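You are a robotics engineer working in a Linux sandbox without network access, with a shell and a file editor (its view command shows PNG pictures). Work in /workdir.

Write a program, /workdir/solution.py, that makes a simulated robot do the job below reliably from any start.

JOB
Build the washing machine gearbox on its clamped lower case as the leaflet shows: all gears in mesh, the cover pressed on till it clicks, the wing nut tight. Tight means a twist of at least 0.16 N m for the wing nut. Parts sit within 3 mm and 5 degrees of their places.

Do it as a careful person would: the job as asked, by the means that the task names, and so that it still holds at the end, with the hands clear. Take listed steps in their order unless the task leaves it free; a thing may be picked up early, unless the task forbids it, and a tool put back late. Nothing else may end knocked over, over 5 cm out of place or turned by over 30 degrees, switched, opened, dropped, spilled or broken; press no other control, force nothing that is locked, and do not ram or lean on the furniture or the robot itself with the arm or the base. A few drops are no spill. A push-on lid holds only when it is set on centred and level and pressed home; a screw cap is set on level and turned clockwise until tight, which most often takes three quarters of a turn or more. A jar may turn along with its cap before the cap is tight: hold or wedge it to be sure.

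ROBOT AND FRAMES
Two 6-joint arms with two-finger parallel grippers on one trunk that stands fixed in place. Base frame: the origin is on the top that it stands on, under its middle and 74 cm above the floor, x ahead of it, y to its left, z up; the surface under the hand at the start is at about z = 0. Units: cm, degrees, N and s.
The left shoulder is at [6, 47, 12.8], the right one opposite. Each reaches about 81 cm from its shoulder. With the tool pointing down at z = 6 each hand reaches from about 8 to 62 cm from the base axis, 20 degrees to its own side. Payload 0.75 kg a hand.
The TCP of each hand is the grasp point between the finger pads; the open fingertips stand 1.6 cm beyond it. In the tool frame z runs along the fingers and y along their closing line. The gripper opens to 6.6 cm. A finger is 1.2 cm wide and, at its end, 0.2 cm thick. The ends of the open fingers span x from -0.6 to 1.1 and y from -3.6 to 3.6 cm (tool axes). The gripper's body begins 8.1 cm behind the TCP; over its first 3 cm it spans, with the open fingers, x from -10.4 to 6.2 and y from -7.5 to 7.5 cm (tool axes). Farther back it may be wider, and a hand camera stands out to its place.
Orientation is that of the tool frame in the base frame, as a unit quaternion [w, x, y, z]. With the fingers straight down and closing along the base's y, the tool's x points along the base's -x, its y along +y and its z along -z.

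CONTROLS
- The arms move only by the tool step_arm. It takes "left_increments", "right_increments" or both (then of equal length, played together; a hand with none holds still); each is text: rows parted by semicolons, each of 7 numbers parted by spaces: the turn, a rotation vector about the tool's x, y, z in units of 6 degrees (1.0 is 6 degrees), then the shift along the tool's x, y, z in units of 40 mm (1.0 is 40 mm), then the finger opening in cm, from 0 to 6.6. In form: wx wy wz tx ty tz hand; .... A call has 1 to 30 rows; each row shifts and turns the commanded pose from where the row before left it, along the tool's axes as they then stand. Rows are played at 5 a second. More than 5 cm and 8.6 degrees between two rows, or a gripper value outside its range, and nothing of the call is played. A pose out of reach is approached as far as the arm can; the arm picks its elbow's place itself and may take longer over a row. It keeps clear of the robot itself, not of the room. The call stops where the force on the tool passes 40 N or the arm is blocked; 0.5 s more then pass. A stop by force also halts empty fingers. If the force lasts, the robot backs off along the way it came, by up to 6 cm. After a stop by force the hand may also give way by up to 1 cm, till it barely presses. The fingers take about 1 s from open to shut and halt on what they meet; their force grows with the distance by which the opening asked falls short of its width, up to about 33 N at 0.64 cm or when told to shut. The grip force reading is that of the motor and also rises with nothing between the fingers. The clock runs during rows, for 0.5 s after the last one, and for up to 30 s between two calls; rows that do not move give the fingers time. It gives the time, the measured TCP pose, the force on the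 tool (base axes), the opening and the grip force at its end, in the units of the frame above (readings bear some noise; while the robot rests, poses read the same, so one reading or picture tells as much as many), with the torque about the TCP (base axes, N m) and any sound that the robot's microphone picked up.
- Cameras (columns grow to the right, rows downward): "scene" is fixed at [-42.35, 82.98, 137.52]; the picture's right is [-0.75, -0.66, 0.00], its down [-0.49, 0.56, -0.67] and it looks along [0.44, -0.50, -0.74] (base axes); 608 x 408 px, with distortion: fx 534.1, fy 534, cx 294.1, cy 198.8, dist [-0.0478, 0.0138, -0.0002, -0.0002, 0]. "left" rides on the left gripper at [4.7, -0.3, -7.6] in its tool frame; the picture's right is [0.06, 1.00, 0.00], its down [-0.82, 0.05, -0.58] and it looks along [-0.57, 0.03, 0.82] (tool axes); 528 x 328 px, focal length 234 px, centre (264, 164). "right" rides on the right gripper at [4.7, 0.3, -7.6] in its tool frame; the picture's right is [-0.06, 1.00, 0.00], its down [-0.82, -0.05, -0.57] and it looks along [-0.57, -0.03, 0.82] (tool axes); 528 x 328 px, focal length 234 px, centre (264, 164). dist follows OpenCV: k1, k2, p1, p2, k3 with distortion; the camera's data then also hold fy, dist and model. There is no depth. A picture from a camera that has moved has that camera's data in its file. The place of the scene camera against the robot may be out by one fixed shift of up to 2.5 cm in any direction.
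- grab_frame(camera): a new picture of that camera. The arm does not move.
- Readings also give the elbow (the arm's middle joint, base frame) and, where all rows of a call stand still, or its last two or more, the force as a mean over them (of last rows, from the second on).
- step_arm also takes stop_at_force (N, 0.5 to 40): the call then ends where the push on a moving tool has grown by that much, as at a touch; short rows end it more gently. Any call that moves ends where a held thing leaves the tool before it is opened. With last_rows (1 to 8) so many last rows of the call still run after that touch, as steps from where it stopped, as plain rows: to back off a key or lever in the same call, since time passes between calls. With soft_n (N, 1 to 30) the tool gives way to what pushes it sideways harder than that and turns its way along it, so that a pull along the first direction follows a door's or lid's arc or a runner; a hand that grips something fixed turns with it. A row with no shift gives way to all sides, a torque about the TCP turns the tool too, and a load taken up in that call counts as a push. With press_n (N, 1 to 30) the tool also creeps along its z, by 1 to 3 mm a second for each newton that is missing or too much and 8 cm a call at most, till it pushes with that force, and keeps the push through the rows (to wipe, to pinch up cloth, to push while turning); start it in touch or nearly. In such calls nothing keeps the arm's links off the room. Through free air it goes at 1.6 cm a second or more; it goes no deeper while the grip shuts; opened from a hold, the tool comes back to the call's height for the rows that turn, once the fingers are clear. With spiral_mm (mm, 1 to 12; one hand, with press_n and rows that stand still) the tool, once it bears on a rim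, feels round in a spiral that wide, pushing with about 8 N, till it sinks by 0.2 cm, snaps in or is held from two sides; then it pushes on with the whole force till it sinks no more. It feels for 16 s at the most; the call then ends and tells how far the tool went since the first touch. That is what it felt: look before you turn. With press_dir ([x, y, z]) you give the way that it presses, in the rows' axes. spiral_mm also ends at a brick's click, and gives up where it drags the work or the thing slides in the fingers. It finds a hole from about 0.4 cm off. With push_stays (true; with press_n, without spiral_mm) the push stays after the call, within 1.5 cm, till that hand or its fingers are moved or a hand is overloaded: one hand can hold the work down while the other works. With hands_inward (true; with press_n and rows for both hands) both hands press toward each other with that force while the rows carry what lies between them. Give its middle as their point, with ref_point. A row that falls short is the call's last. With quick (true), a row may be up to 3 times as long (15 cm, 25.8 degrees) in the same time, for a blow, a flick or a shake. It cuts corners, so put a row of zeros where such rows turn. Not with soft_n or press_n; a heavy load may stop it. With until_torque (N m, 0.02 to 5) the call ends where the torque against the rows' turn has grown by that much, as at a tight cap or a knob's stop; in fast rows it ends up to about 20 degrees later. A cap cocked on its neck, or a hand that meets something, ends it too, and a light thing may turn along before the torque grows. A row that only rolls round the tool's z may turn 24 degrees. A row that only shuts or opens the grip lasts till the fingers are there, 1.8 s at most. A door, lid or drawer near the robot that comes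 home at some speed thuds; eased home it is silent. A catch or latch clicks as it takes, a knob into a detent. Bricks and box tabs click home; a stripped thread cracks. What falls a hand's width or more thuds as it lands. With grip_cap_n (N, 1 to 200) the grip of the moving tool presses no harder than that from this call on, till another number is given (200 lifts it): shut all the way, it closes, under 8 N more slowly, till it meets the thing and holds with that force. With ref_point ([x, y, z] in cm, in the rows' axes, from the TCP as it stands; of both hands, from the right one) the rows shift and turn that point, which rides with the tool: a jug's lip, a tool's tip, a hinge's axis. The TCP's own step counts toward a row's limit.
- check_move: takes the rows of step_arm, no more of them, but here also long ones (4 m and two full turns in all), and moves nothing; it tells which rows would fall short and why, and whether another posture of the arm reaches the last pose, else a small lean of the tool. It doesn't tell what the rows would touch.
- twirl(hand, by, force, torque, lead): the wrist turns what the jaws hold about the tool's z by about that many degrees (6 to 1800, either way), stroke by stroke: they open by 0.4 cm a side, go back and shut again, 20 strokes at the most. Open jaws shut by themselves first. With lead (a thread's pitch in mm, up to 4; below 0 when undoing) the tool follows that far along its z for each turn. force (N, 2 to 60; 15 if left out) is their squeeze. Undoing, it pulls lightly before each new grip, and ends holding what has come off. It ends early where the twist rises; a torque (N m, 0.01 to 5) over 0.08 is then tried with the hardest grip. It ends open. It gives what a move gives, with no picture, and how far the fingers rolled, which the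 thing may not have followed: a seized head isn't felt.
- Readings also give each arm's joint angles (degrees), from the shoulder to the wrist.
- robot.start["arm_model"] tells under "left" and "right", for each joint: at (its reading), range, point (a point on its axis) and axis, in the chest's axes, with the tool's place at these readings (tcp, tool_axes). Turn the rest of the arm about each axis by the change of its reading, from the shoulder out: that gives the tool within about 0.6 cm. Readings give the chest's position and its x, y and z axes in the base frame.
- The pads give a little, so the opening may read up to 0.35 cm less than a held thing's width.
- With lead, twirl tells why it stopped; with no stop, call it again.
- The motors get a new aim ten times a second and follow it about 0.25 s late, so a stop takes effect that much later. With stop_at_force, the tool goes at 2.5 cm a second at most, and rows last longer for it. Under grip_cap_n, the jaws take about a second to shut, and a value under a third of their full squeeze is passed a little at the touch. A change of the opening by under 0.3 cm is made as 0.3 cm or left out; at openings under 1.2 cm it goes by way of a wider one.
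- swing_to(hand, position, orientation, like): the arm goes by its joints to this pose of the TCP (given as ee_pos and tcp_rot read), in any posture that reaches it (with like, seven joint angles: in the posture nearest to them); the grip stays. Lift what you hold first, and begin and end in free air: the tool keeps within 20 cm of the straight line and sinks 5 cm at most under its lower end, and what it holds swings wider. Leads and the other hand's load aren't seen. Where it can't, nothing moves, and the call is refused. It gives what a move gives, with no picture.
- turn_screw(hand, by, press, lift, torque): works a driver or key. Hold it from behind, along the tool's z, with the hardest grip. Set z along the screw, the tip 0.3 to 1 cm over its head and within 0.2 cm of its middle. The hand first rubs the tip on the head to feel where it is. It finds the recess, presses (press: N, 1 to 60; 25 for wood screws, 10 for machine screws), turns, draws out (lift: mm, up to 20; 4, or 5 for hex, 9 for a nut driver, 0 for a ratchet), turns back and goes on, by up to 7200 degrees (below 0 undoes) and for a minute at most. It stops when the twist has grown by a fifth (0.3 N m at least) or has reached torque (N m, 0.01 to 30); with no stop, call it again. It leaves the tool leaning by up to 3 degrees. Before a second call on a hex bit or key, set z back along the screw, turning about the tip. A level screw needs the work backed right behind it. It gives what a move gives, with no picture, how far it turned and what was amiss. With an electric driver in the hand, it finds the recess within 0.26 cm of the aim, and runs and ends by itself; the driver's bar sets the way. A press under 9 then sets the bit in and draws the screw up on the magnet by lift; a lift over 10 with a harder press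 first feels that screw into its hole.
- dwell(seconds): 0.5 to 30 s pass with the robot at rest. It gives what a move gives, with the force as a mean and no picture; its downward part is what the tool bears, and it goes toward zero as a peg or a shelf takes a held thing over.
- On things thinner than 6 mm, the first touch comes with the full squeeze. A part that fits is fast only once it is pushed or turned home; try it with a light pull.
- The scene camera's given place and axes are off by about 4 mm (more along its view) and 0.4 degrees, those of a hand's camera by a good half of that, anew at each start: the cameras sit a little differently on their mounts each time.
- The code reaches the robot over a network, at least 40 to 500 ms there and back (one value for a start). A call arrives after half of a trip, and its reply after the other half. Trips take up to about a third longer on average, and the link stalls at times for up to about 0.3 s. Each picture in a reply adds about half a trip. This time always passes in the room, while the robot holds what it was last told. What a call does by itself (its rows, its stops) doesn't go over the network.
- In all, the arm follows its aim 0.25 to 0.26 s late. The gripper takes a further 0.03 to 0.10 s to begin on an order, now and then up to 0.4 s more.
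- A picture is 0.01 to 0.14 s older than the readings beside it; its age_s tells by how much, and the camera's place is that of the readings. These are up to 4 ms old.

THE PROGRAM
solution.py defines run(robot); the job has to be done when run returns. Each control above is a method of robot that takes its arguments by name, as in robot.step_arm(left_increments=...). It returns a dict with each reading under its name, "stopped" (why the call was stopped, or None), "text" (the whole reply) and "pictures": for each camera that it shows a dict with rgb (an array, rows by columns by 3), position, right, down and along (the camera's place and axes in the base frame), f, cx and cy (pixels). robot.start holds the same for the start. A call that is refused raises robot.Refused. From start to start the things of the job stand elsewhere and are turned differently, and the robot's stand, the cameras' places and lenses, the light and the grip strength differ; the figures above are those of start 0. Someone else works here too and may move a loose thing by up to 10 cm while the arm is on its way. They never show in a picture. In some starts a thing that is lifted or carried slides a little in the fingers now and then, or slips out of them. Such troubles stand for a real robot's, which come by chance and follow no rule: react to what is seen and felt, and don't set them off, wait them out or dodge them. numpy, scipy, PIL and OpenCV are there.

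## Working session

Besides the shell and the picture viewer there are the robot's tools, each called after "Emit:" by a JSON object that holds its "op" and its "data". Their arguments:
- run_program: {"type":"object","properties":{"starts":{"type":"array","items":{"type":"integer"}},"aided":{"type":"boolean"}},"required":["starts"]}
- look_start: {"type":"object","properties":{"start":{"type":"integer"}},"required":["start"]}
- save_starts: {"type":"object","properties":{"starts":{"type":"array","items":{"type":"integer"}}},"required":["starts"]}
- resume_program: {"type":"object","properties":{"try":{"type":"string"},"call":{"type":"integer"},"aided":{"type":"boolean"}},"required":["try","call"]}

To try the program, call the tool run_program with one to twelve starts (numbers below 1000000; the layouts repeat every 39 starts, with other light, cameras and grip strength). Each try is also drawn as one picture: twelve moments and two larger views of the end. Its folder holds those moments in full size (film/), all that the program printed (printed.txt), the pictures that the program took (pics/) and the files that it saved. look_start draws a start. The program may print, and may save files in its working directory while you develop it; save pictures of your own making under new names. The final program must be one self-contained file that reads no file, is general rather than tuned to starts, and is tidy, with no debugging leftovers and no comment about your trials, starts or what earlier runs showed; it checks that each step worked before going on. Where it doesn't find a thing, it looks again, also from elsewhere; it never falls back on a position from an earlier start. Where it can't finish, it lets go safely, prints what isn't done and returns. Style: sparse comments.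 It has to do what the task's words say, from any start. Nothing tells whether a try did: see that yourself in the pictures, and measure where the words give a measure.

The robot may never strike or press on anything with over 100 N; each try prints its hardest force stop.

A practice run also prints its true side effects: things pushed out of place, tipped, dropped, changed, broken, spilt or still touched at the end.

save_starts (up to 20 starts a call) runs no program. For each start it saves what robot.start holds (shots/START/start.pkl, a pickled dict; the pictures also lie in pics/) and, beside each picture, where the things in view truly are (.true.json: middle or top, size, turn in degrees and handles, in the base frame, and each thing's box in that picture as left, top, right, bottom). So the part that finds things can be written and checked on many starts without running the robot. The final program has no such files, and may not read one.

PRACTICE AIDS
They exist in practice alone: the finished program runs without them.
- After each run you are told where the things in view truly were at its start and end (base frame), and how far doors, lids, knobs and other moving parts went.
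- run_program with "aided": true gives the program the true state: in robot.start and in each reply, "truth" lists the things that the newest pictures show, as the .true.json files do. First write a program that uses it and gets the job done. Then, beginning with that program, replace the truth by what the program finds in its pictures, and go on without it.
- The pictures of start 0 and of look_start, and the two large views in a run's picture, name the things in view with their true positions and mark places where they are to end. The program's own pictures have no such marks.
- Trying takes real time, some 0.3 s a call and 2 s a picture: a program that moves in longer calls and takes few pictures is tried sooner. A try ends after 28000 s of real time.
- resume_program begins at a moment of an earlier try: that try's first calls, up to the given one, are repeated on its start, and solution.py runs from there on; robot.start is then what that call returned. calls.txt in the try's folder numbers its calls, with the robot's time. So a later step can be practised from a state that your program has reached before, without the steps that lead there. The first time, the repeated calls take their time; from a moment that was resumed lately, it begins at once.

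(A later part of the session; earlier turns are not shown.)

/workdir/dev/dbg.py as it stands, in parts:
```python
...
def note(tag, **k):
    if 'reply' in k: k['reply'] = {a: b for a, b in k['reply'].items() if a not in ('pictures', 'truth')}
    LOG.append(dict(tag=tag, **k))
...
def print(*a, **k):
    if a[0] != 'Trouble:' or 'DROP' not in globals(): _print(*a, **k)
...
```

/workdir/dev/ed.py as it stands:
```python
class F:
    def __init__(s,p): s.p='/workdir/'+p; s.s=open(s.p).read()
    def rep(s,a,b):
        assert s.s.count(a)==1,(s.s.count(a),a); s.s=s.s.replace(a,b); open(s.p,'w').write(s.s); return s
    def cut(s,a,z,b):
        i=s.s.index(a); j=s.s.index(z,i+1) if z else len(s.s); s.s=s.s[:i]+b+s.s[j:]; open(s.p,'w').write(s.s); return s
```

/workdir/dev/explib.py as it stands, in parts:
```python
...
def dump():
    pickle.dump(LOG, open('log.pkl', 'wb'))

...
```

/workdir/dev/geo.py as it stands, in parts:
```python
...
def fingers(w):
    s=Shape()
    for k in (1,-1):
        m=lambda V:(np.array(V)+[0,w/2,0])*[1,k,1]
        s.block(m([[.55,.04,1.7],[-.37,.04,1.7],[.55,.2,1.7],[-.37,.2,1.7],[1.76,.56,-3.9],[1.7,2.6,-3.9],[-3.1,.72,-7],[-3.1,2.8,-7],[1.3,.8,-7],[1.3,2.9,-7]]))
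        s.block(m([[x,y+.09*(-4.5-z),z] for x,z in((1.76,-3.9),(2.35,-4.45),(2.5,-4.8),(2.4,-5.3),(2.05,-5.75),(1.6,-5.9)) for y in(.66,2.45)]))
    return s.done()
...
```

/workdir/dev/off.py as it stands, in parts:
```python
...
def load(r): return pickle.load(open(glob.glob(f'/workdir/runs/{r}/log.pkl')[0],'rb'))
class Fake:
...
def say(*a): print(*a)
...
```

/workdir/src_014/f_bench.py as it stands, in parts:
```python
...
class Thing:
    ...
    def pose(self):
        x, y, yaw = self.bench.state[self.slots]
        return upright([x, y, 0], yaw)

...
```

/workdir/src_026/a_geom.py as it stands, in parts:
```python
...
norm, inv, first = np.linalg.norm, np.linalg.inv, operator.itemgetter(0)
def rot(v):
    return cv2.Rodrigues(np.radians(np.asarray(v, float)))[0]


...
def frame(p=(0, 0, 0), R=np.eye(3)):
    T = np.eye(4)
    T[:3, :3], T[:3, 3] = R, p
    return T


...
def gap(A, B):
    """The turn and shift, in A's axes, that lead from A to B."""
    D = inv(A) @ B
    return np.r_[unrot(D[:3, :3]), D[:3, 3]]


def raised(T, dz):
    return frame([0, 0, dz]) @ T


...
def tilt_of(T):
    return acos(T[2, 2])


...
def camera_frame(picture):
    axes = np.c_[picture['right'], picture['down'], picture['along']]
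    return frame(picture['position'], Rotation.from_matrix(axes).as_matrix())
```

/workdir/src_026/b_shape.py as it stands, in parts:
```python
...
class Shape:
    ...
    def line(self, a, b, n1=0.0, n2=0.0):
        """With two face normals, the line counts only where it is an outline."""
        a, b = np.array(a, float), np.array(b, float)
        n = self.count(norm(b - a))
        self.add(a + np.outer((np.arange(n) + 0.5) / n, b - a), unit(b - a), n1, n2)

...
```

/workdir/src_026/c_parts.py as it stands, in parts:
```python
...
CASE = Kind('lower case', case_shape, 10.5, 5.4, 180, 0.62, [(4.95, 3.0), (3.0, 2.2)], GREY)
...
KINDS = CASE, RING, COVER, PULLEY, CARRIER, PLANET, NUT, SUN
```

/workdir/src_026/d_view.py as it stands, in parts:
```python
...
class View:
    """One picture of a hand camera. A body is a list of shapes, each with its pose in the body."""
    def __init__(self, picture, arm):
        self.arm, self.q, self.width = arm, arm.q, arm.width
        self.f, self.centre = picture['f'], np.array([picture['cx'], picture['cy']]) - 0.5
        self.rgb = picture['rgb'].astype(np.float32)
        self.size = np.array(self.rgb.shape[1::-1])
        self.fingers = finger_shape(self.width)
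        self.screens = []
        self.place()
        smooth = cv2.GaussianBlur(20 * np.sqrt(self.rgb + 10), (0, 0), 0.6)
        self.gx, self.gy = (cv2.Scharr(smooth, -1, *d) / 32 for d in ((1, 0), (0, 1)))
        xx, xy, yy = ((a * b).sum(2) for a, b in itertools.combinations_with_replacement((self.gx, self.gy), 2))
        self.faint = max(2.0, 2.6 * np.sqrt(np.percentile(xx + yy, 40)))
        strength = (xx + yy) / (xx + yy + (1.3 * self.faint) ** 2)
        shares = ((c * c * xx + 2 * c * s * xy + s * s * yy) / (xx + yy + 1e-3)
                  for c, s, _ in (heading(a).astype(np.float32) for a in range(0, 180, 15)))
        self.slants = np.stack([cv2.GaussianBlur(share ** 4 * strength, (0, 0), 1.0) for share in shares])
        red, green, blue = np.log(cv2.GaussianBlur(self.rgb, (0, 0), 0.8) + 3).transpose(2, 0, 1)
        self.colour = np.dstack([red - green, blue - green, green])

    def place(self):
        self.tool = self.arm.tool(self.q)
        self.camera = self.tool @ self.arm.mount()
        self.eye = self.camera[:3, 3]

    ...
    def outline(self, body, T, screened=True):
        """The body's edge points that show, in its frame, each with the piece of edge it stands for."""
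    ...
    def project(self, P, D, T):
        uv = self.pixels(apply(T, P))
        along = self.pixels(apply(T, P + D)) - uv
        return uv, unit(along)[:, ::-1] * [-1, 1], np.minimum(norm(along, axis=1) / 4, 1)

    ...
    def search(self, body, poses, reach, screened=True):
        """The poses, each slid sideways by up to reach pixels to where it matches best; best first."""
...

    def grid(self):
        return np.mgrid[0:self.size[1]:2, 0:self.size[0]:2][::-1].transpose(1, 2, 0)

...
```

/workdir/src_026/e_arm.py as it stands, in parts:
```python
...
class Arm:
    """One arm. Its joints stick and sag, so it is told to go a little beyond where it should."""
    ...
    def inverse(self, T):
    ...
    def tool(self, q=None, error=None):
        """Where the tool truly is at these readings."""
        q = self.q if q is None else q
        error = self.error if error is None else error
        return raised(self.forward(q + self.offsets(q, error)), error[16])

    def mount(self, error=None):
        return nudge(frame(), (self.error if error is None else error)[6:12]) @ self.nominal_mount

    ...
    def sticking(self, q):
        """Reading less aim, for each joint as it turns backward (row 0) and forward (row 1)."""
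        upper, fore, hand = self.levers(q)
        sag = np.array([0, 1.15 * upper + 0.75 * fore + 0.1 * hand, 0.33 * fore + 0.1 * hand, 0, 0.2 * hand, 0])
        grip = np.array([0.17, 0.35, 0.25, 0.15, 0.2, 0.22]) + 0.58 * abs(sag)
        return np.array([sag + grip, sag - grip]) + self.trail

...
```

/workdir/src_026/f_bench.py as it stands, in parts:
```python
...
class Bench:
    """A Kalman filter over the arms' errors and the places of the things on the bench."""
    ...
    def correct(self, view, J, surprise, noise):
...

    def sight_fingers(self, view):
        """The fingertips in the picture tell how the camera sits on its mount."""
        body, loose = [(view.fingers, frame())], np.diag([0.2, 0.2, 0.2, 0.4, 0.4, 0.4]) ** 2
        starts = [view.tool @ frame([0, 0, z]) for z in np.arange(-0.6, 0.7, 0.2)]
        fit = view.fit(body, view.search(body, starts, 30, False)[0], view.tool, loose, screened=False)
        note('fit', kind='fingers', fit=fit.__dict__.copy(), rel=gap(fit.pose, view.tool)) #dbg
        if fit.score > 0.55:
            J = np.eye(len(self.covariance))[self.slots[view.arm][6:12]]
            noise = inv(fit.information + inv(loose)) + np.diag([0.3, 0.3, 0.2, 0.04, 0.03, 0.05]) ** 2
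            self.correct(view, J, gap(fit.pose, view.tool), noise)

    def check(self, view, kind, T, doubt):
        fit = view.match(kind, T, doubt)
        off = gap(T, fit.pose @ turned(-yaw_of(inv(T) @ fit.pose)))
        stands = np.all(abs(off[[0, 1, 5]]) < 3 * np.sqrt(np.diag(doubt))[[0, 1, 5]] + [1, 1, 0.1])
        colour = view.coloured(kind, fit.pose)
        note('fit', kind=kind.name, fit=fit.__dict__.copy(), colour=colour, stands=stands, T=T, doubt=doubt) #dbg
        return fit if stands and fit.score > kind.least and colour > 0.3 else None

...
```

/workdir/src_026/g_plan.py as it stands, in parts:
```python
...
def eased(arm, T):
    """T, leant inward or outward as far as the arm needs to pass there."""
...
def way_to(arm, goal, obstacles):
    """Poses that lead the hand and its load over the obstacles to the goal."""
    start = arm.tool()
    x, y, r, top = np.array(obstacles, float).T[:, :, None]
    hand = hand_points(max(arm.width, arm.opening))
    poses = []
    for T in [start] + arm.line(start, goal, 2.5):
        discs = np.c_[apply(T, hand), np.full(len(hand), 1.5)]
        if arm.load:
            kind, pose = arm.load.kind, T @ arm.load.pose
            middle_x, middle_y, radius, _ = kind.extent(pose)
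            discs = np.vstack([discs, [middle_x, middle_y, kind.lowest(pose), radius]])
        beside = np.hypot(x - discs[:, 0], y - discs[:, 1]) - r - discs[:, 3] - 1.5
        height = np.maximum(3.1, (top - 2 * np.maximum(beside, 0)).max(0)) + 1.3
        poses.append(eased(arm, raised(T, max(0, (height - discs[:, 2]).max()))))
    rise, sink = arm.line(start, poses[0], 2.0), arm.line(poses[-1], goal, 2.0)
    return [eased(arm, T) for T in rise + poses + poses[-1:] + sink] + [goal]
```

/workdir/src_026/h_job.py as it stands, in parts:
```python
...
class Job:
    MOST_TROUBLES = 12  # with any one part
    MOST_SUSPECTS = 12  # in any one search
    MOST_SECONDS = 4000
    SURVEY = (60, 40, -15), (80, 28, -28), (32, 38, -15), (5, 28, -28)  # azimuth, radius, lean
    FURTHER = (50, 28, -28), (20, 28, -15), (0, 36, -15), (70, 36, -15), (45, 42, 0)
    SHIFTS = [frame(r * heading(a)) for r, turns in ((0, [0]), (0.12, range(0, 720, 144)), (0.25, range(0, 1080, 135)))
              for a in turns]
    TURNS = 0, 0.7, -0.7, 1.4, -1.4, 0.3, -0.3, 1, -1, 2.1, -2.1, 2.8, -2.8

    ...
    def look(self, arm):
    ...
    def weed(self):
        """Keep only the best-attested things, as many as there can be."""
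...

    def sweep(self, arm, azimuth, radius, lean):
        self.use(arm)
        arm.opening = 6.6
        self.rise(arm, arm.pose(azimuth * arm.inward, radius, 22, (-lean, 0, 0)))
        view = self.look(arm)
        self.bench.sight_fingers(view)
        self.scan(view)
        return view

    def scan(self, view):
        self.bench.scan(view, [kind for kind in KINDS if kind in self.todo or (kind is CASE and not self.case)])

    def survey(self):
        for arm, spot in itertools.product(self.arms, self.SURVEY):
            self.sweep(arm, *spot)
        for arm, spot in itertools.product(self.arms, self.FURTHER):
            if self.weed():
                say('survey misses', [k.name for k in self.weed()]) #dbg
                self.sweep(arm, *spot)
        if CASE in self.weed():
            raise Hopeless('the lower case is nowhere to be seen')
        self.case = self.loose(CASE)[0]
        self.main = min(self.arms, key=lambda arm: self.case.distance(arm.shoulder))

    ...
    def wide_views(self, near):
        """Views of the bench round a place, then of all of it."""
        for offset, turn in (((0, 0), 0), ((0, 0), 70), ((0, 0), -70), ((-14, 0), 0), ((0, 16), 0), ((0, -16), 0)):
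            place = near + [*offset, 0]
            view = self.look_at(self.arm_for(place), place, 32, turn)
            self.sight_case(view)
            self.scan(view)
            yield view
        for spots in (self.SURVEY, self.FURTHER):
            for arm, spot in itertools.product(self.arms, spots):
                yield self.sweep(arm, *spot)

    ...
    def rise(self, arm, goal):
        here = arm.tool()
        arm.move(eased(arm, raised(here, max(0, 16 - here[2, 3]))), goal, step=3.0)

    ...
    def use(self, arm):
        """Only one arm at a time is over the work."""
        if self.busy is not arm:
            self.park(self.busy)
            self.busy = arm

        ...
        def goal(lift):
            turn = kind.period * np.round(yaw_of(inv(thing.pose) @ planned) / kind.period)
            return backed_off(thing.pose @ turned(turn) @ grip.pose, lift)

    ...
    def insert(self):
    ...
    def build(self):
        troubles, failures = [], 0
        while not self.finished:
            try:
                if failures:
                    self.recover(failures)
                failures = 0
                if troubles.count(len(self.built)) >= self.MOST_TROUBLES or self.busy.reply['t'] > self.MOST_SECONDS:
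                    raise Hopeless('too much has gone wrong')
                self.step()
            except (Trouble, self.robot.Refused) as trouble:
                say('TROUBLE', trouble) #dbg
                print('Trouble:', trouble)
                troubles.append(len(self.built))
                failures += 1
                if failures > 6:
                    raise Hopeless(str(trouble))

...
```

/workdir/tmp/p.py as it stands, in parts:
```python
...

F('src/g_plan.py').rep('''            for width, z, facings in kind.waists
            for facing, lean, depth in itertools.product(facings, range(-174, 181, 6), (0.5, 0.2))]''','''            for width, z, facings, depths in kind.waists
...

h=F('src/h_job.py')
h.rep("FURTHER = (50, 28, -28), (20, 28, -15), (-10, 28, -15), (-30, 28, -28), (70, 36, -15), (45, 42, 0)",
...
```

View /workdir/tmp/a.png

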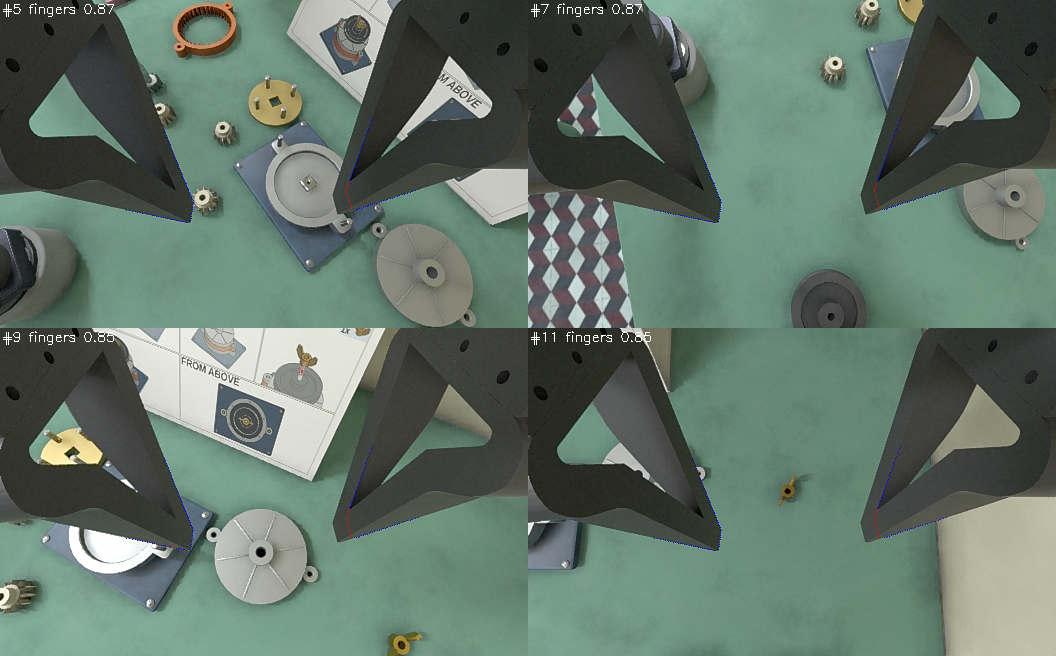

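```bash
cd /workdir && ls shots | wc -l; ls -d runs/* | wc -l; cat runs/026_start26/pics/007_right.json | head -c 600; ls runs/026_start26/ runs/026_start26/pics | head -12; nproc; sed -n 30,60p dev/off.py
```

```text
20
122
{"position": [24.3, -14.55, 30.55], "right": [-0.8338, 0.552, -0.0148], "down": [0.5142, 0.7859, 0.3434], "along": [0.2012, 0.2787, -0.9391], "f": 233.7, "cx": 264.0, "cy": 164.0, "age_s": 0.034}runs/026_start26/:
calls.txt
film
film.png
pics
printed.txt
solution.py

runs/026_start26/pics:
000_left.json
000_left.png
000_right.json
2
def unpack(job,d):
    arm=[a for a in job.arms if a.name==d['arm']][0]; arm.q,arm.width=d['q'],d['width']
    v=View(d,arm); v.tool,v.camera=d['tool'],d['camera']; v.eye=v.camera[:3,3]; return v
def samples(pat):
    for f in sorted(glob.glob(f'/workdir/runs/{pat}/sample_*.pkl'),key=lambda f:(f.split('/')[-2],int(f.split('_')[-1][:-4]))):
        s=pickle.load(open(f,'rb')); s['name']=f.split('/')[-2].replace('_start','.')+'#'+f.split('_')[-1][:-4]; yield s
```

```bash
cd /workdir && cat > dev/t_fingers.py <<'E'
import sys,json,os; sys.path.insert(0,'/workdir/dev')
from off import *
L0=load('027_start26'); ARMS={n:Arm(Fake(L0),n) for n in('right','left')}
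def views():
    runs={}
    for d in sorted(glob.glob('/workdir/runs/*')):
        if len(glob.glob(d+'/pics/*_left.png'))>=5 and int(d.split('/')[-1][:3])>=8 and open(d+'/calls.txt').readline().split()[1:2]<['3']: runs[d.split('start')[-1]]=d
    for s,d in runs.items():
        for n in ARMS:
            for f in sorted(glob.glob(d+'/pics/*_%s.png'%n))[:5]:
                if int(f.split('/')[-1][:3])>34: continue
                p=json.load(open(f[:-4]+'.json')); p['rgb']=cv2.imread(f)[...,::-1]
                a=ARMS[n]; a.error=0*a.error; a.width=6.6; a.q=a.inverse(camera_frame(p)@inv(a.nominal_mount))
                yield s,n,f,View(p,a)
if __name__=='__main__':
    out=[]
    for s,n,f,view in views():
        body, loose = [(view.fingers, frame())], np.diag([0.2, 0.2, 0.2, 0.4, 0.4, 0.4]) ** 2
        starts = [view.tool @ frame([0, 0, z]) for z in np.arange(-0.8, 0.9, 0.2)]
        r=[]
        for S in view.search(body, starts, 30, False):
            fit=view.fit(body,S,view.tool,loose,screened=False)
            uv,normal,w=view.project(*view.outline(body,fit.pose,False),fit.pose)
            a,b=(cv2.remap(view.colour[...,2].copy(),*np.float32(uv+k*normal).T[:,None],cv2.INTER_LINEAR)[0] for k in (2.5,-2.5))
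            r.append(np.r_[fit.score,w@np.minimum(abs(a-b),0.8)/w.sum()/0.8,gap(fit.pose,view.tool)])
        out.append((s,n,f,np.array(r)))
    pickle.dump(out,open('/workdir/tmp/fingers.pkl','wb')); print(len(out))
E
time python3 dev/t_fingers.py
cat > tmp/f2.py <<'E'
import pickle,numpy as np,collections
np.set_printoptions(precision=2,suppress=True,linewidth=200)
out=pickle.load(open('/workdir/tmp/fingers.pkl','rb')); G=collections.defaultdict(list)
for s,n,f,r in out: G[s,n].append((f,r))
M=[];bad=[0,0,0]
for k,v in G.items():
    m=np.median([r[(r[:,0]+r[:,1]).argmax()] for f,r in v],axis=0); M.append(m)
    for f,r in v:
        picks=r[0],r[r[:,0].argmax()],r[(r[:,0]+r[:,1]).argmax()]
        off=[np.linalg.norm(p[5:]-m[5:]) for p in picks]
        for i in range(3): bad[i]+=off[i]>0.1
        if max(off)>0.1: print(k,f[-13:],np.round(off,2),picks[0][:2],picks[2][:2],m[5:])
M=np.array(M); print(len(G),bad); print(M.mean(0),M.std(0),M.min(0),M.max(0),sep='\n')
E
python3 tmp/f2.py
```

```text
550
('3', 'right') 013_right.png [0.   1.19 0.  ] [0.83 0.86] [0.83 0.86] [ 0.18 -0.11 -0.1 ]
('3', 'left') /000_left.png [0.01 1.12 0.01] [0.83 0.91] [0.83 0.91] [ 0.1  -0.09  0.03]
('8', 'right') 000_right.png [0.03 1.23 0.03] [0.81 0.81] [0.81 0.81] [-0.06  0.11 -0.29]
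('5', 'right') 000_right.png [0.01 1.27 0.01] [0.82 0.89] [0.82 0.89] [-0.03  0.05 -0.1 ]
('7', 'right') 000_right.png [0.   1.27 0.  ] [0.83 0.81] [0.83 0.81] [-0.04 -0.11 -0.04]
('7', 'right') 015_right.png [0.01 0.01 0.16] [0.9 0.9] [0.9  0.91] [-0.04 -0.11 -0.04]
('13', 'left') /000_left.png [0.02 1.13 0.02] [0.84 0.86] [0.84 0.86] [-0.08 -0.05 -0.01]
('14', 'right') 006_right.png [0.8  0.01 0.01] [0.64 0.66] [0.78 0.82] [-0.71 -0.15  0.69]
('14', 'right') 012_right.png [1.04 0.01 0.01] [0.52 0.58] [0.83 0.92] [-0.71 -0.15  0.69]
('16', 'right') 006_right.png [0.03 1.2  1.2 ] [0.82 0.84] [0.87 0.83] [ 0.21 -0.07 -0.28]
('16', 'right') 012_right.png [0.02 1.18 0.02] [0.83 0.8 ] [0.83 0.8 ] [ 0.21 -0.07 -0.28]
('17', 'right') 013_right.png [0.   1.14 0.  ] [0.85 0.73] [0.85 0.73] [-0.23  0.02 -0.21]
('39', 'right') 006_right.png [0.  1.2 0. ] [0.8  0.89] [0.8  0.89] [ 0.19 -0.08 -0.47]
('50', 'left') /000_left.png [0.01 1.1  0.01] [0.86 0.91] [0.86 0.91] [-0.17  0.07 -0.  ]
('56', 'right') 013_right.png [0.01 1.14 0.01] [0.84 0.8 ] [0.84 0.8 ] [-0.23 -0.06 -0.4 ]
('58', 'right') 006_right.png [0.01 1.2  0.01] [0.83 0.82] [0.83 0.82] [-0.12 -0.1  -0.5 ]
('40', 'right') 012_right.png [0.03 1.06 0.03] [0.81 0.84] [0.81 0.84] [-0.21  0.02 -0.01]
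('51', 'right') 007_right.png [0.   1.26 0.  ] [0.85 0.96] [0.85 0.96] [-0.15 -0.02 -0.28]
('51', 'left') /000_left.png [0.   1.11 0.  ] [0.83 0.83] [0.83 0.83] [-0.04 -0.06  0.08]
('52', 'right') 000_right.png [0.01 1.22 0.01] [0.81 0.77] [0.81 0.77] [-0.1  -0.1  -0.21]
('52', 'right') 013_right.png [0.03 1.22 0.03] [0.8  0.84] [0.8  0.84] [-0.1  -0.1  -0.21]
('53', 'right') 006_right.png [0.01 1.16 0.01] [0.8  0.87] [0.8  0.87] [ 0.16 -0.19 -0.3 ]
('82', 'left') /000_left.png [0.   1.01 0.  ] [0.83 0.89] [0.83 0.89] [ 0.13 -0.28  0.18]
('84', 'left') /000_left.png [0.01 1.18 0.01] [0.84 0.93] [0.84 0.93] [-0.08  0.06  0.02]
('20', 'right') 000_right.png [0.01 1.21 0.01] [0.79 0.85] [0.79 0.85] [ 0.02 -0.07 -0.04]
('22', 'left') /000_left.png [0.   1.07 0.01] [0.84 0.95] [0.84 0.95] [ 0.35 -0.11 -0.18]
('23', 'right') 006_right.png [0.01 1.18 0.01] [0.8  0.88] [0.8  0.88] [-0.27 -0.31 -0.1 ]
('26', 'left') /000_left.png [0.02 1.06 0.02] [0.82 0.87] [0.82 0.87] [ 0.15 -0.11  0.01]
('27', 'right') 000_right.png [0.02 1.28 0.02] [0.79 0.8 ] [0.79 0.8 ] [-0.17  0.05 -0.54]
('27', 'right') 012_right.png [0.01 1.27 0.01] [0.81 0.74] [0.81 0.74] [-0.17  0.05 -0.54]
110 [np.int64(2), np.int64(27), np.int64(2)]
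[ 0.87  0.92  0.02 -0.06 -0.1   0.01 -0.04 -0.14]
[0.02 0.04 0.07 0.04 0.12 0.23 0.13 0.26]
[ 0.8   0.78 -0.14 -0.18 -0.42 -0.71 -0.34 -0.96]
[0.92 0.98 0.21 0.05 0.26 0.67 0.27 0.69]
real	5m49.934s
user	5m32.249s
sys	0m4.575s
```

```bash
cd /workdir && cat > tmp/f3.py <<'E'
import sys; sys.path.insert(0,'/workdir/dev')
from t_fingers import *
import itertools
old=pickle.load(open('/workdir/tmp/fingers.pkl','rb'))
rows=[]
for (s,n),g in itertools.groupby(views(),key=lambda v:v[:2]):
    vs=[v[3] for v in g if '000_' not in v[2]]
    if len(vs)<3: continue
    m=np.median([r[(r[:,0]+r[:,1]).argmax()] for a,b,f,r in old if (a,b)==(s,n)],axis=0)
    a=vs[-1].arm; a.q=vs[-1].q
    view=View(dict(rgb=np.mean([v.rgb for v in vs],axis=0),f=vs[0].f,cx=264,cy=164),a)
    body, loose = [(view.fingers, frame())], np.diag([0.2, 0.2, 0.2, 0.4, 0.4, 0.4]) ** 2
    starts = [view.tool @ frame([-0.5*z, 0, z]) for z in np.arange(-1.5, 1.6, 0.15)]
    r=[]
    for S in view.search(body, starts, 36, False)[:8]:
        fit=view.fit(body,S,view.tool,loose,screened=False)
        uv,normal,w=view.project(*view.outline(body,fit.pose,False),fit.pose)
        a,b=(cv2.remap(view.colour[...,2].copy(),*np.float32(uv+k*normal).T[:,None],cv2.INTER_LINEAR)[0] for k in (2.5,-2.5))
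        r.append(np.r_[fit.score,w@np.minimum(abs(a-b),0.8)/w.sum()/0.8,gap(fit.pose,view.tool)])
    r=np.array(r); good=norm(r[:,5:]-m[5:],axis=1)<0.15
    best=r[r[:,1].argmax()]
    rows.append(np.r_[good[0],good[r[:,0].argmax()],good[r[:,1].argmax()],good[r[:,:2].sum(1).argmax()],best[:2],r[~good,:2].max(0) if (~good).any() else [0,0],(best-m)[2:]])
    if not rows[-1][:4].all() or s in('26','14'): print(s,n,rows[-1],m[5:])
R=np.array(rows); print(len(R),R.mean(0),R.std(0),R.min(0),R.max(0),sep='\n'); print(np.sort(R[:,5]-R[:,7])[:5])
E
time python3 tmp/f3.py
```

```text
4 right [ 1.    0.    1.    1.    0.87  0.94  0.88  0.78 -0.13  0.01  0.02  0.    0.   -0.02] [-0.23 -0.06 -0.03]
14 right [ 1.    1.    1.    1.    0.85  0.94  0.68  0.69 -0.07  0.01  0.01 -0.    0.    0.  ] [-0.71 -0.15  0.69]
14 left [ 1.    1.    1.    1.    0.9   0.96  0.83  0.7  -0.06 -0.01  0.    0.   -0.   -0.01] [ 0.01 -0.23 -0.54]
45 right [ 1.    0.    1.    1.    0.86  0.9   0.88  0.73  0.01  0.03  0.02 -0.    0.    0.01] [-0.48 -0.16  0.11]
84 right [ 1.    0.    1.    1.    0.86  0.97  0.88  0.79 -0.03  0.01  0.01  0.    0.   -0.  ] [-0.22  0.14 -0.  ]
26 right [ 1.    1.    1.    1.    0.91  0.97  0.87  0.79  0.    0.    0.01  0.    0.   -0.01] [ 0.1  -0.06 -0.96]
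26 left [ 1.    1.    1.    1.    0.89  0.97  0.85  0.74  0.01 -0.01 -0.02 -0.    0.    0.01] [ 0.15 -0.11  0.01]
110
[1.   0.97 1.   1.   0.9  0.96 0.77 0.68 0.   0.   0.   0.   0.   0.  ]
[0.   0.16 0.   0.   0.02 0.03 0.25 0.22 0.05 0.02 0.02 0.   0.   0.01]
[ 1.    0.    1.    1.    0.85  0.88  0.    0.   -0.13 -0.07 -0.06 -0.01 -0.01 -0.02]
[1.   1.   1.   1.   0.95 1.   0.88 0.83 0.18 0.13 0.05 0.01 0.01 0.02]
[0.14 0.14 0.14 0.15 0.15]
real	1m45.936s
user	1m40.493s
sys	0m4.235s
```

```bash
cd /workdir && python3 - <<'E'
import sys; sys.path.insert(0,'dev')
from ed import F
v=F('src/d_view.py')
v.rep("        self.arm, self.q, self.width = arm, arm.q, arm.width\n","        self.picture, self.arm, self.q, self.width = picture, arm, arm.q, arm.width\n")
v.rep('''    def grid(self):
''','''    def contrast(self, body, T):
        """How well the body's outline at T parts dark from light."""
        uv, normal, weight = self.project(*self.outline(body, T, False), T)
        sides = [np.clip(np.round(uv + k * normal), 0, self.size - 1).astype(int) for k in (2.5, -2.5)]
        a, b = (self.colour[side[:, 1], side[:, 0], 2] for side in sides)
        return weight @ np.minimum(abs(a - b), 0.8) / (weight.sum() + 1)

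    def grid(self):
''')
b=F('src/f_bench.py')
b.cut("    def sight_fingers(","    def check(",'''    def sight_fingers(self, views):
        """The fingertips tell how the camera sits on its mount. In a blend of pictures only they stay sharp."""
        view = View(dict(views[-1].picture, rgb=np.mean([v.rgb for v in views], axis=0)), views[-1].arm)
        body, loose = [(view.fingers, frame())], np.diag([0.2, 0.2, 0.2, 0.4, 0.4, 0.4]) ** 2
        starts = [view.tool @ frame([-z / 2, 0, z]) for z in np.linspace(-1.5, 1.5, 21)]
        fits = [view.fit(body, S, view.tool, loose, screened=False) for S in view.search(body, starts, 36, False)[:8]]
        fit = max(fits, key=lambda f: view.contrast(body, f.pose))
        note('fit', kind='fingers', fit=fit.__dict__.copy(), rel=gap(fit.pose, view.tool)) #dbg
        if fit.score > 0.55:
            J = np.eye(len(self.covariance))[self.slots[view.arm][6:12]]
            noise = inv(fit.information + inv(loose)) + np.diag([0.3, 0.3, 0.2, 0.04, 0.03, 0.05]) ** 2
            self.correct(view, J, gap(fit.pose, view.tool), noise / len(views))

''')
h=F('src/h_job.py')
h.cut("    def sweep(","        if CASE in self.weed():",'''    def sweep(self, arm, azimuth, radius, lean):
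        self.use(arm)
        arm.opening = 6.6
        self.rise(arm, arm.pose(azimuth * arm.inward, radius, 22, (-lean, 0, 0)))
        return self.look(arm)

    def scan(self, view):
        view.place()
        self.bench.scan(view, [kind for kind in KINDS if kind in self.todo or (kind is CASE and not self.case)])
        return view

    def survey(self):
        for arm in self.arms:
            views = [self.sweep(arm, *spot) for spot in self.SURVEY]
            self.bench.sight_fingers(views)
            for view in views:
                self.scan(view)
        for arm, spot in itertools.product(self.arms, self.FURTHER):
            if self.weed():
                say('survey misses', [k.name for k in self.weed()]) #dbg
                self.scan(self.sweep(arm, *spot))
''')
h.rep("""            self.scan(view)
            yield view
""","""            yield self.scan(view)
""")
h.rep("                yield self.sweep(arm, *spot)","                yield self.scan(self.sweep(arm, *spot))")
h.rep("                troubles.append(len(self.built))\n","                troubles += [len(self.built)] * (3 if 'force' in str(trouble) else 1)\n")
h.rep("MOST_TROUBLES = 12  # with any one part","MOST_TROUBLES = 12  # with any one part; a stop by force counts thrice")
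E
grep -n "sweep\|sight_fingers" src/*.py
cat > tmp/f4.py <<'E'
import sys; sys.path.insert(0,'/workdir/dev')
from t_fingers import *
old=pickle.load(open('/workdir/tmp/fingers.pkl','rb')); R=[]
for (s,n),g in itertools.groupby(views(),key=lambda v:v[:2]):
    vs=[v[3] for v in g if '000_' not in v[2]]
    m=np.median([r[(r[:,0]+r[:,1]).argmax()] for a,b,f,r in old if (a,b)==(s,n)],axis=0)
    a=vs[-1].arm; a.q=vs[-1].q; a.error=0*a.error
    Bench(list(ARMS.values())).sight_fingers(vs); R.append(a.error[6:12]-m[2:]); a.error=0*a.error
R=np.array(R); print(len(R),R.std(0),abs(R).max(0))
E
python3 tmp/f4.py; python3 dev/calls.py 027_start22 308 318; python3 dev/show.py 027_start22 300 322 pic
```

```text
src/f_bench.py:85:    def sight_fingers(self, views):
src/h_job.py:96:    def sweep(self, arm, azimuth, radius, lean):
src/h_job.py:109:            views = [self.sweep(arm, *spot) for spot in self.SURVEY]
src/h_job.py:110:            self.bench.sight_fingers(views)
src/h_job.py:116:                self.scan(self.sweep(arm, *spot))
src/h_job.py:187:                yield self.scan(self.sweep(arm, *spot))
110 [0.04 0.02 0.02 0.   0.   0.01] [0.15 0.11 0.06 0.01 0.01 0.03]
308 r step_ 6 tip [ 13.84 -34.13   1.22] q [ 56. -11. 147.   3.  61.   4.] q-aim [0.39 0.03 0.13] F [-3.3, -3.7, 10.4] -0.03 w 5.02
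309 r step_ 6 tip [ 13.85 -34.13   1.23] q [ 56. -11. 147.   3.  61.   4.] q-aim [0.37 0.02 0.16] F [-0.2, 0.8, 5.1] -0.05 w 5.01
310 r step_ 6 tip [ 13.85 -34.13   1.23] q [ 56. -11. 147.   3.  61.   4.] q-aim [0.37 0.02 0.16] F [-1.5, -1.0, 5.7] -0.02 w 4.99
311 r step_ 3 tip [ 13.87 -34.16   1.24] q [ 56. -11. 147.   3.  61.   4.] q-aim [0.33 0.03 0.19] F [0.5, 0.0, 2.7] -0.02 w 2.88
312 r step_ 8 tip [ 13.81 -34.26   2.64] q [ 56. -13. 145.   3.  65.   4.] q-aim [ 0.73  0.37 -0.08] F [0.6, 0.3, -0.3] -0.03 w 2.88
314 r swing 1 tip [ 13.8  -34.24   2.64] q [ 56. -13. 145.   3.  65.   4.] q-aim [ 0.75  0.35 -0.09] F [-0.5, -0.9, -2.6] 0.0 w 2.88
315 r step_ 23 tip [ 33.85 -15.92  13.14] q [ 46.  25.  72.   3. 100.   3.] q-aim [ 1.09  1.12 -0.51] F [-2.2, -2.4, -2.3] -0.02 w 2.85
317 r swing 1 tip [ 33.86 -15.86  13.35] q [ 46.  25.  71.   3. 101.   4.] q-aim [ 1.05  0.75 -0.21] F [-3.7, -3.4, -2.7] 0.0 w 2.85
318 r step_ 20 tip [ 18.6  -15.03   2.85] q [ 67.  36.  83.   3. 103.  -0.] q-aim [ 1.47  0.14 -0.17] F [1.7, 5.0, -0.3] 0.0 w 2.85
6
```

View /workdir/tmp/a.png

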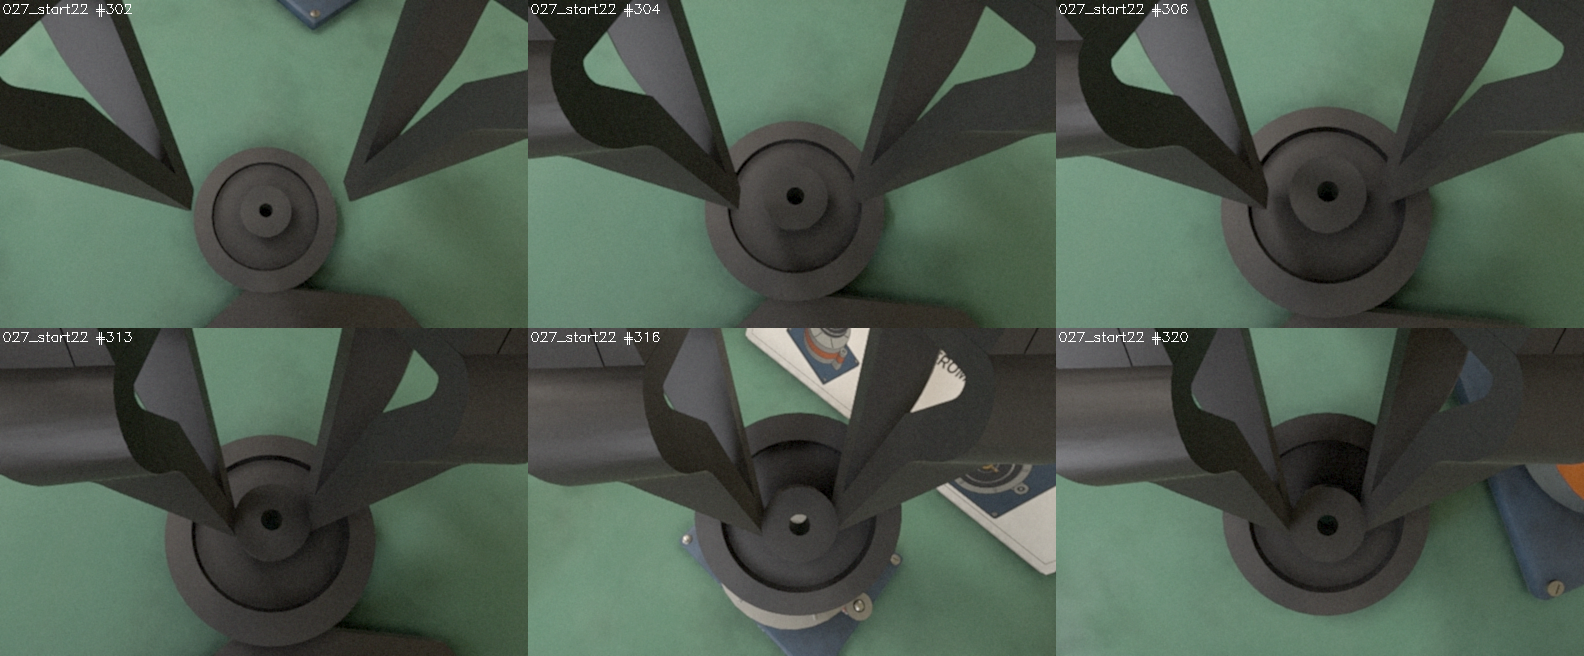

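```bash
cd /workdir && grep " slid " runs/027_start22/say.txt runs/022_*/say.txt runs/017_*/say.txt | awk '{gsub(/[][]/," "); m=0; for(i=5;i<=7;i++) if(($i<0?-$i:$i)>m) m=($i<0?-$i:$i); if(m>7) print}' | cut -c1-120 | head -20
cat > tmp/w.py <<'E'
import sys; sys.path.insert(0,'/workdir/dev')
from off import *
L=load('027_start22'); a=Arm(Fake(L),'right'); n=0
for e in L:
    if e['tag']=='pic': n=e['n']
    if e['tag']=='view' and e['arm']=='right': a.error=e['error']; ld=e['load']
    if e['tag']=='call':
        n+=1
        if n==314: T=e['aim']
        if n==315:
            for r in e['options']['right_increments'].split(';'):
                v=np.array(r.split(),float); T=T@frame(v[3:6]*4,rot(v[:3]*6)); q=a.inverse(T); q=q+a.sticking(q).mean(0); P=a.tool(q)@ld
                print(P[:3,3],'tilt %.0f'%tilt_of(P),'r %.1f'%norm(P[:2,3]-[6,-47]),'to case %.1f'%norm(P[:2,3]-[33.8,-15.9]),q.round())
E
python3 tmp/w.py; grep -h "plan belt" runs/0{14,16,17,21,22}_*/say.txt | tr -d '[]' | awk '{printf "%.0f ", sqrt(($6-6)^2+($7+47)^2)}'
```

```text
runs/027_start22/say.txt: 316 700s  slid  24.09 -7.81 -1.52  0.24  0.72  0.1  
runs/022_start53/say.txt: 96 216s  slid    0.9    1.15 -16.41  -0.06   0.01   0.06 
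runs/022_start54/say.txt: 95 246s  slid  -0.54  1.09  9.99 -0.03 -0.   -0.07 
runs/022_start84/say.txt: 149 310s  slid  -8.3  -0.05 -0.41 -0.   -0.32  0.03 
runs/017_start15/say.txt: 115 272s  slid  -0.47  0.49 -8.42 -0.02 -0.   -0.04 
runs/017_start2/say.txt: 233 588s  slid   0.03 -0.2   8.49 -0.02 -0.01  0.02 
[ 13.91 -34.12   3.21] tilt 0 r 15.1 to case 27.0 [ 56. -16. 144.   3.  69.   4.]
[ 13.92 -34.15   4.72] tilt 0 r 15.1 to case 27.0 [ 56. -19. 142.   3.  73.   4.]
[ 13.92 -34.15   4.72] tilt 0 r 15.1 to case 27.0 [ 56. -19. 142.   3.  73.   4.]
[ 15.63 -32.56   4.37] tilt 0 r 17.4 to case 24.6 [ 54. -13. 138.   3.  72.   4.]
[ 17.29 -31.02   4.34] tilt 0 r 19.6 to case 22.4 [ 52.  -9. 134.   3.  72.   4.]
[ 18.84 -29.64   4.36] tilt 1 r 21.6 to case 20.3 [ 51.  -5. 129.   3.  73.   4.]
[ 20.51 -28.1    4.86] tilt 1 r 23.8 to case 18.0 [ 50.  -2. 124.   3.  75.   4.]
[ 22.18 -26.56   5.7 ] tilt 1 r 26.1 to case 15.8 [ 49.   1. 119.   3.  78.   4.]
[ 23.85 -25.02   6.54] tilt 1 r 28.3 to case 13.5 [ 49.   4. 113.   3.  80.   4.]
[ 25.53 -23.48   7.38] tilt 1 r 30.6 to case 11.2 [ 48.   8. 107.   3.  83.   4.]
[ 27.2  -21.94   8.22] tilt 1 r 32.8 to case 8.9 [ 48.  11. 101.   3.  86.   4.]
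[ 28.89 -20.39  11.  ] tilt 1 r 35.1 to case 6.7 [47. 13. 92.  3. 93.  4.]
[ 30.56 -18.85  11.95] tilt 1 r 37.4 to case 4.4 [47. 17. 84.  3. 97.  4.]
[ 32.23 -17.31  11.88] tilt 1 r 39.6 to case 2.1 [47. 22. 77.  3. 99.  4.]
[ 33.9  -15.78  11.81] tilt 1 r 41.9 to case 0.2 [ 46.  26.  70.   3. 102.   4.]
[ 33.9  -15.78  11.81] tilt 1 r 41.9 to case 0.2 [ 46.  26.  70.   3. 102.   4.]
[ 33.79 -15.9   11.12] tilt 1 r 41.7 to case 0.0 [ 46.  27.  71.   3. 101.   4.]
[ 33.79 -15.9   11.12] tilt 1 r 41.7 to case 0.0 [ 46.  27.  71.   3. 101.   4.]
[ 33.79 -15.9   11.12] tilt 1 r 41.7 to case 0.0 [ 46.  27.  71.   3. 101.   4.]
[ 33.79 -15.9   11.12] tilt 1 r 41.7 to case 0.0 [ 46.  27.  71.   3. 101.   4.]
[ 33.79 -15.9   11.12] tilt 1 r 41.7 to case 0.0 [ 46.  27.  71.   3. 101.   4.]
[ 33.79 -15.9   11.12] tilt 1 r 41.7 to case 0.0 [ 46.  27.  71.   3. 101.   4.]
[ 33.76 -15.75  12.08] tilt 0 r 41.8 to case 0.2 [ 46.  26.  71.   3. 101.   4.]
17 36 19 23 22 21 32 22 17 17 26 37 20 36 32 23 27 39 45 33 32 23 32 32 22 33 33 21 32 22 36 27 17 26 37 20 20 32 23 21 17 
```

```bash
cd /workdir && python3 - <<'E'
import sys; sys.path.insert(0,'dev')
from ed import F
g=F('src/g_plan.py')
g.rep('''    """Poses that lead the hand and its load over the obstacles to the goal."""''','''    """Poses that lead the hand and its load over the obstacles to the goal. The arm lags, so they rise early."""''')
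g.rep("""    poses = []
    for T in [start] + arm.line(start, goal, 2.5):
""","""    direct, floors = [start] + arm.line(start, goal, 2.5), []
    for T in direct:
""")
g.rep("""        poses.append(eased(arm, raised(T, max(0, (height - discs[:, 2]).max()))))
""","""        floors.append(T[2, 3] + (height - discs[:, 2]).max())
    poses = [eased(arm, raised(T, max(0, max(floors[max(k - 1, 0):k + 2]) - T[2, 3]))) for k, T in enumerate(direct)]
""")
E
python3 build.py
```

```text
2076 lines
```

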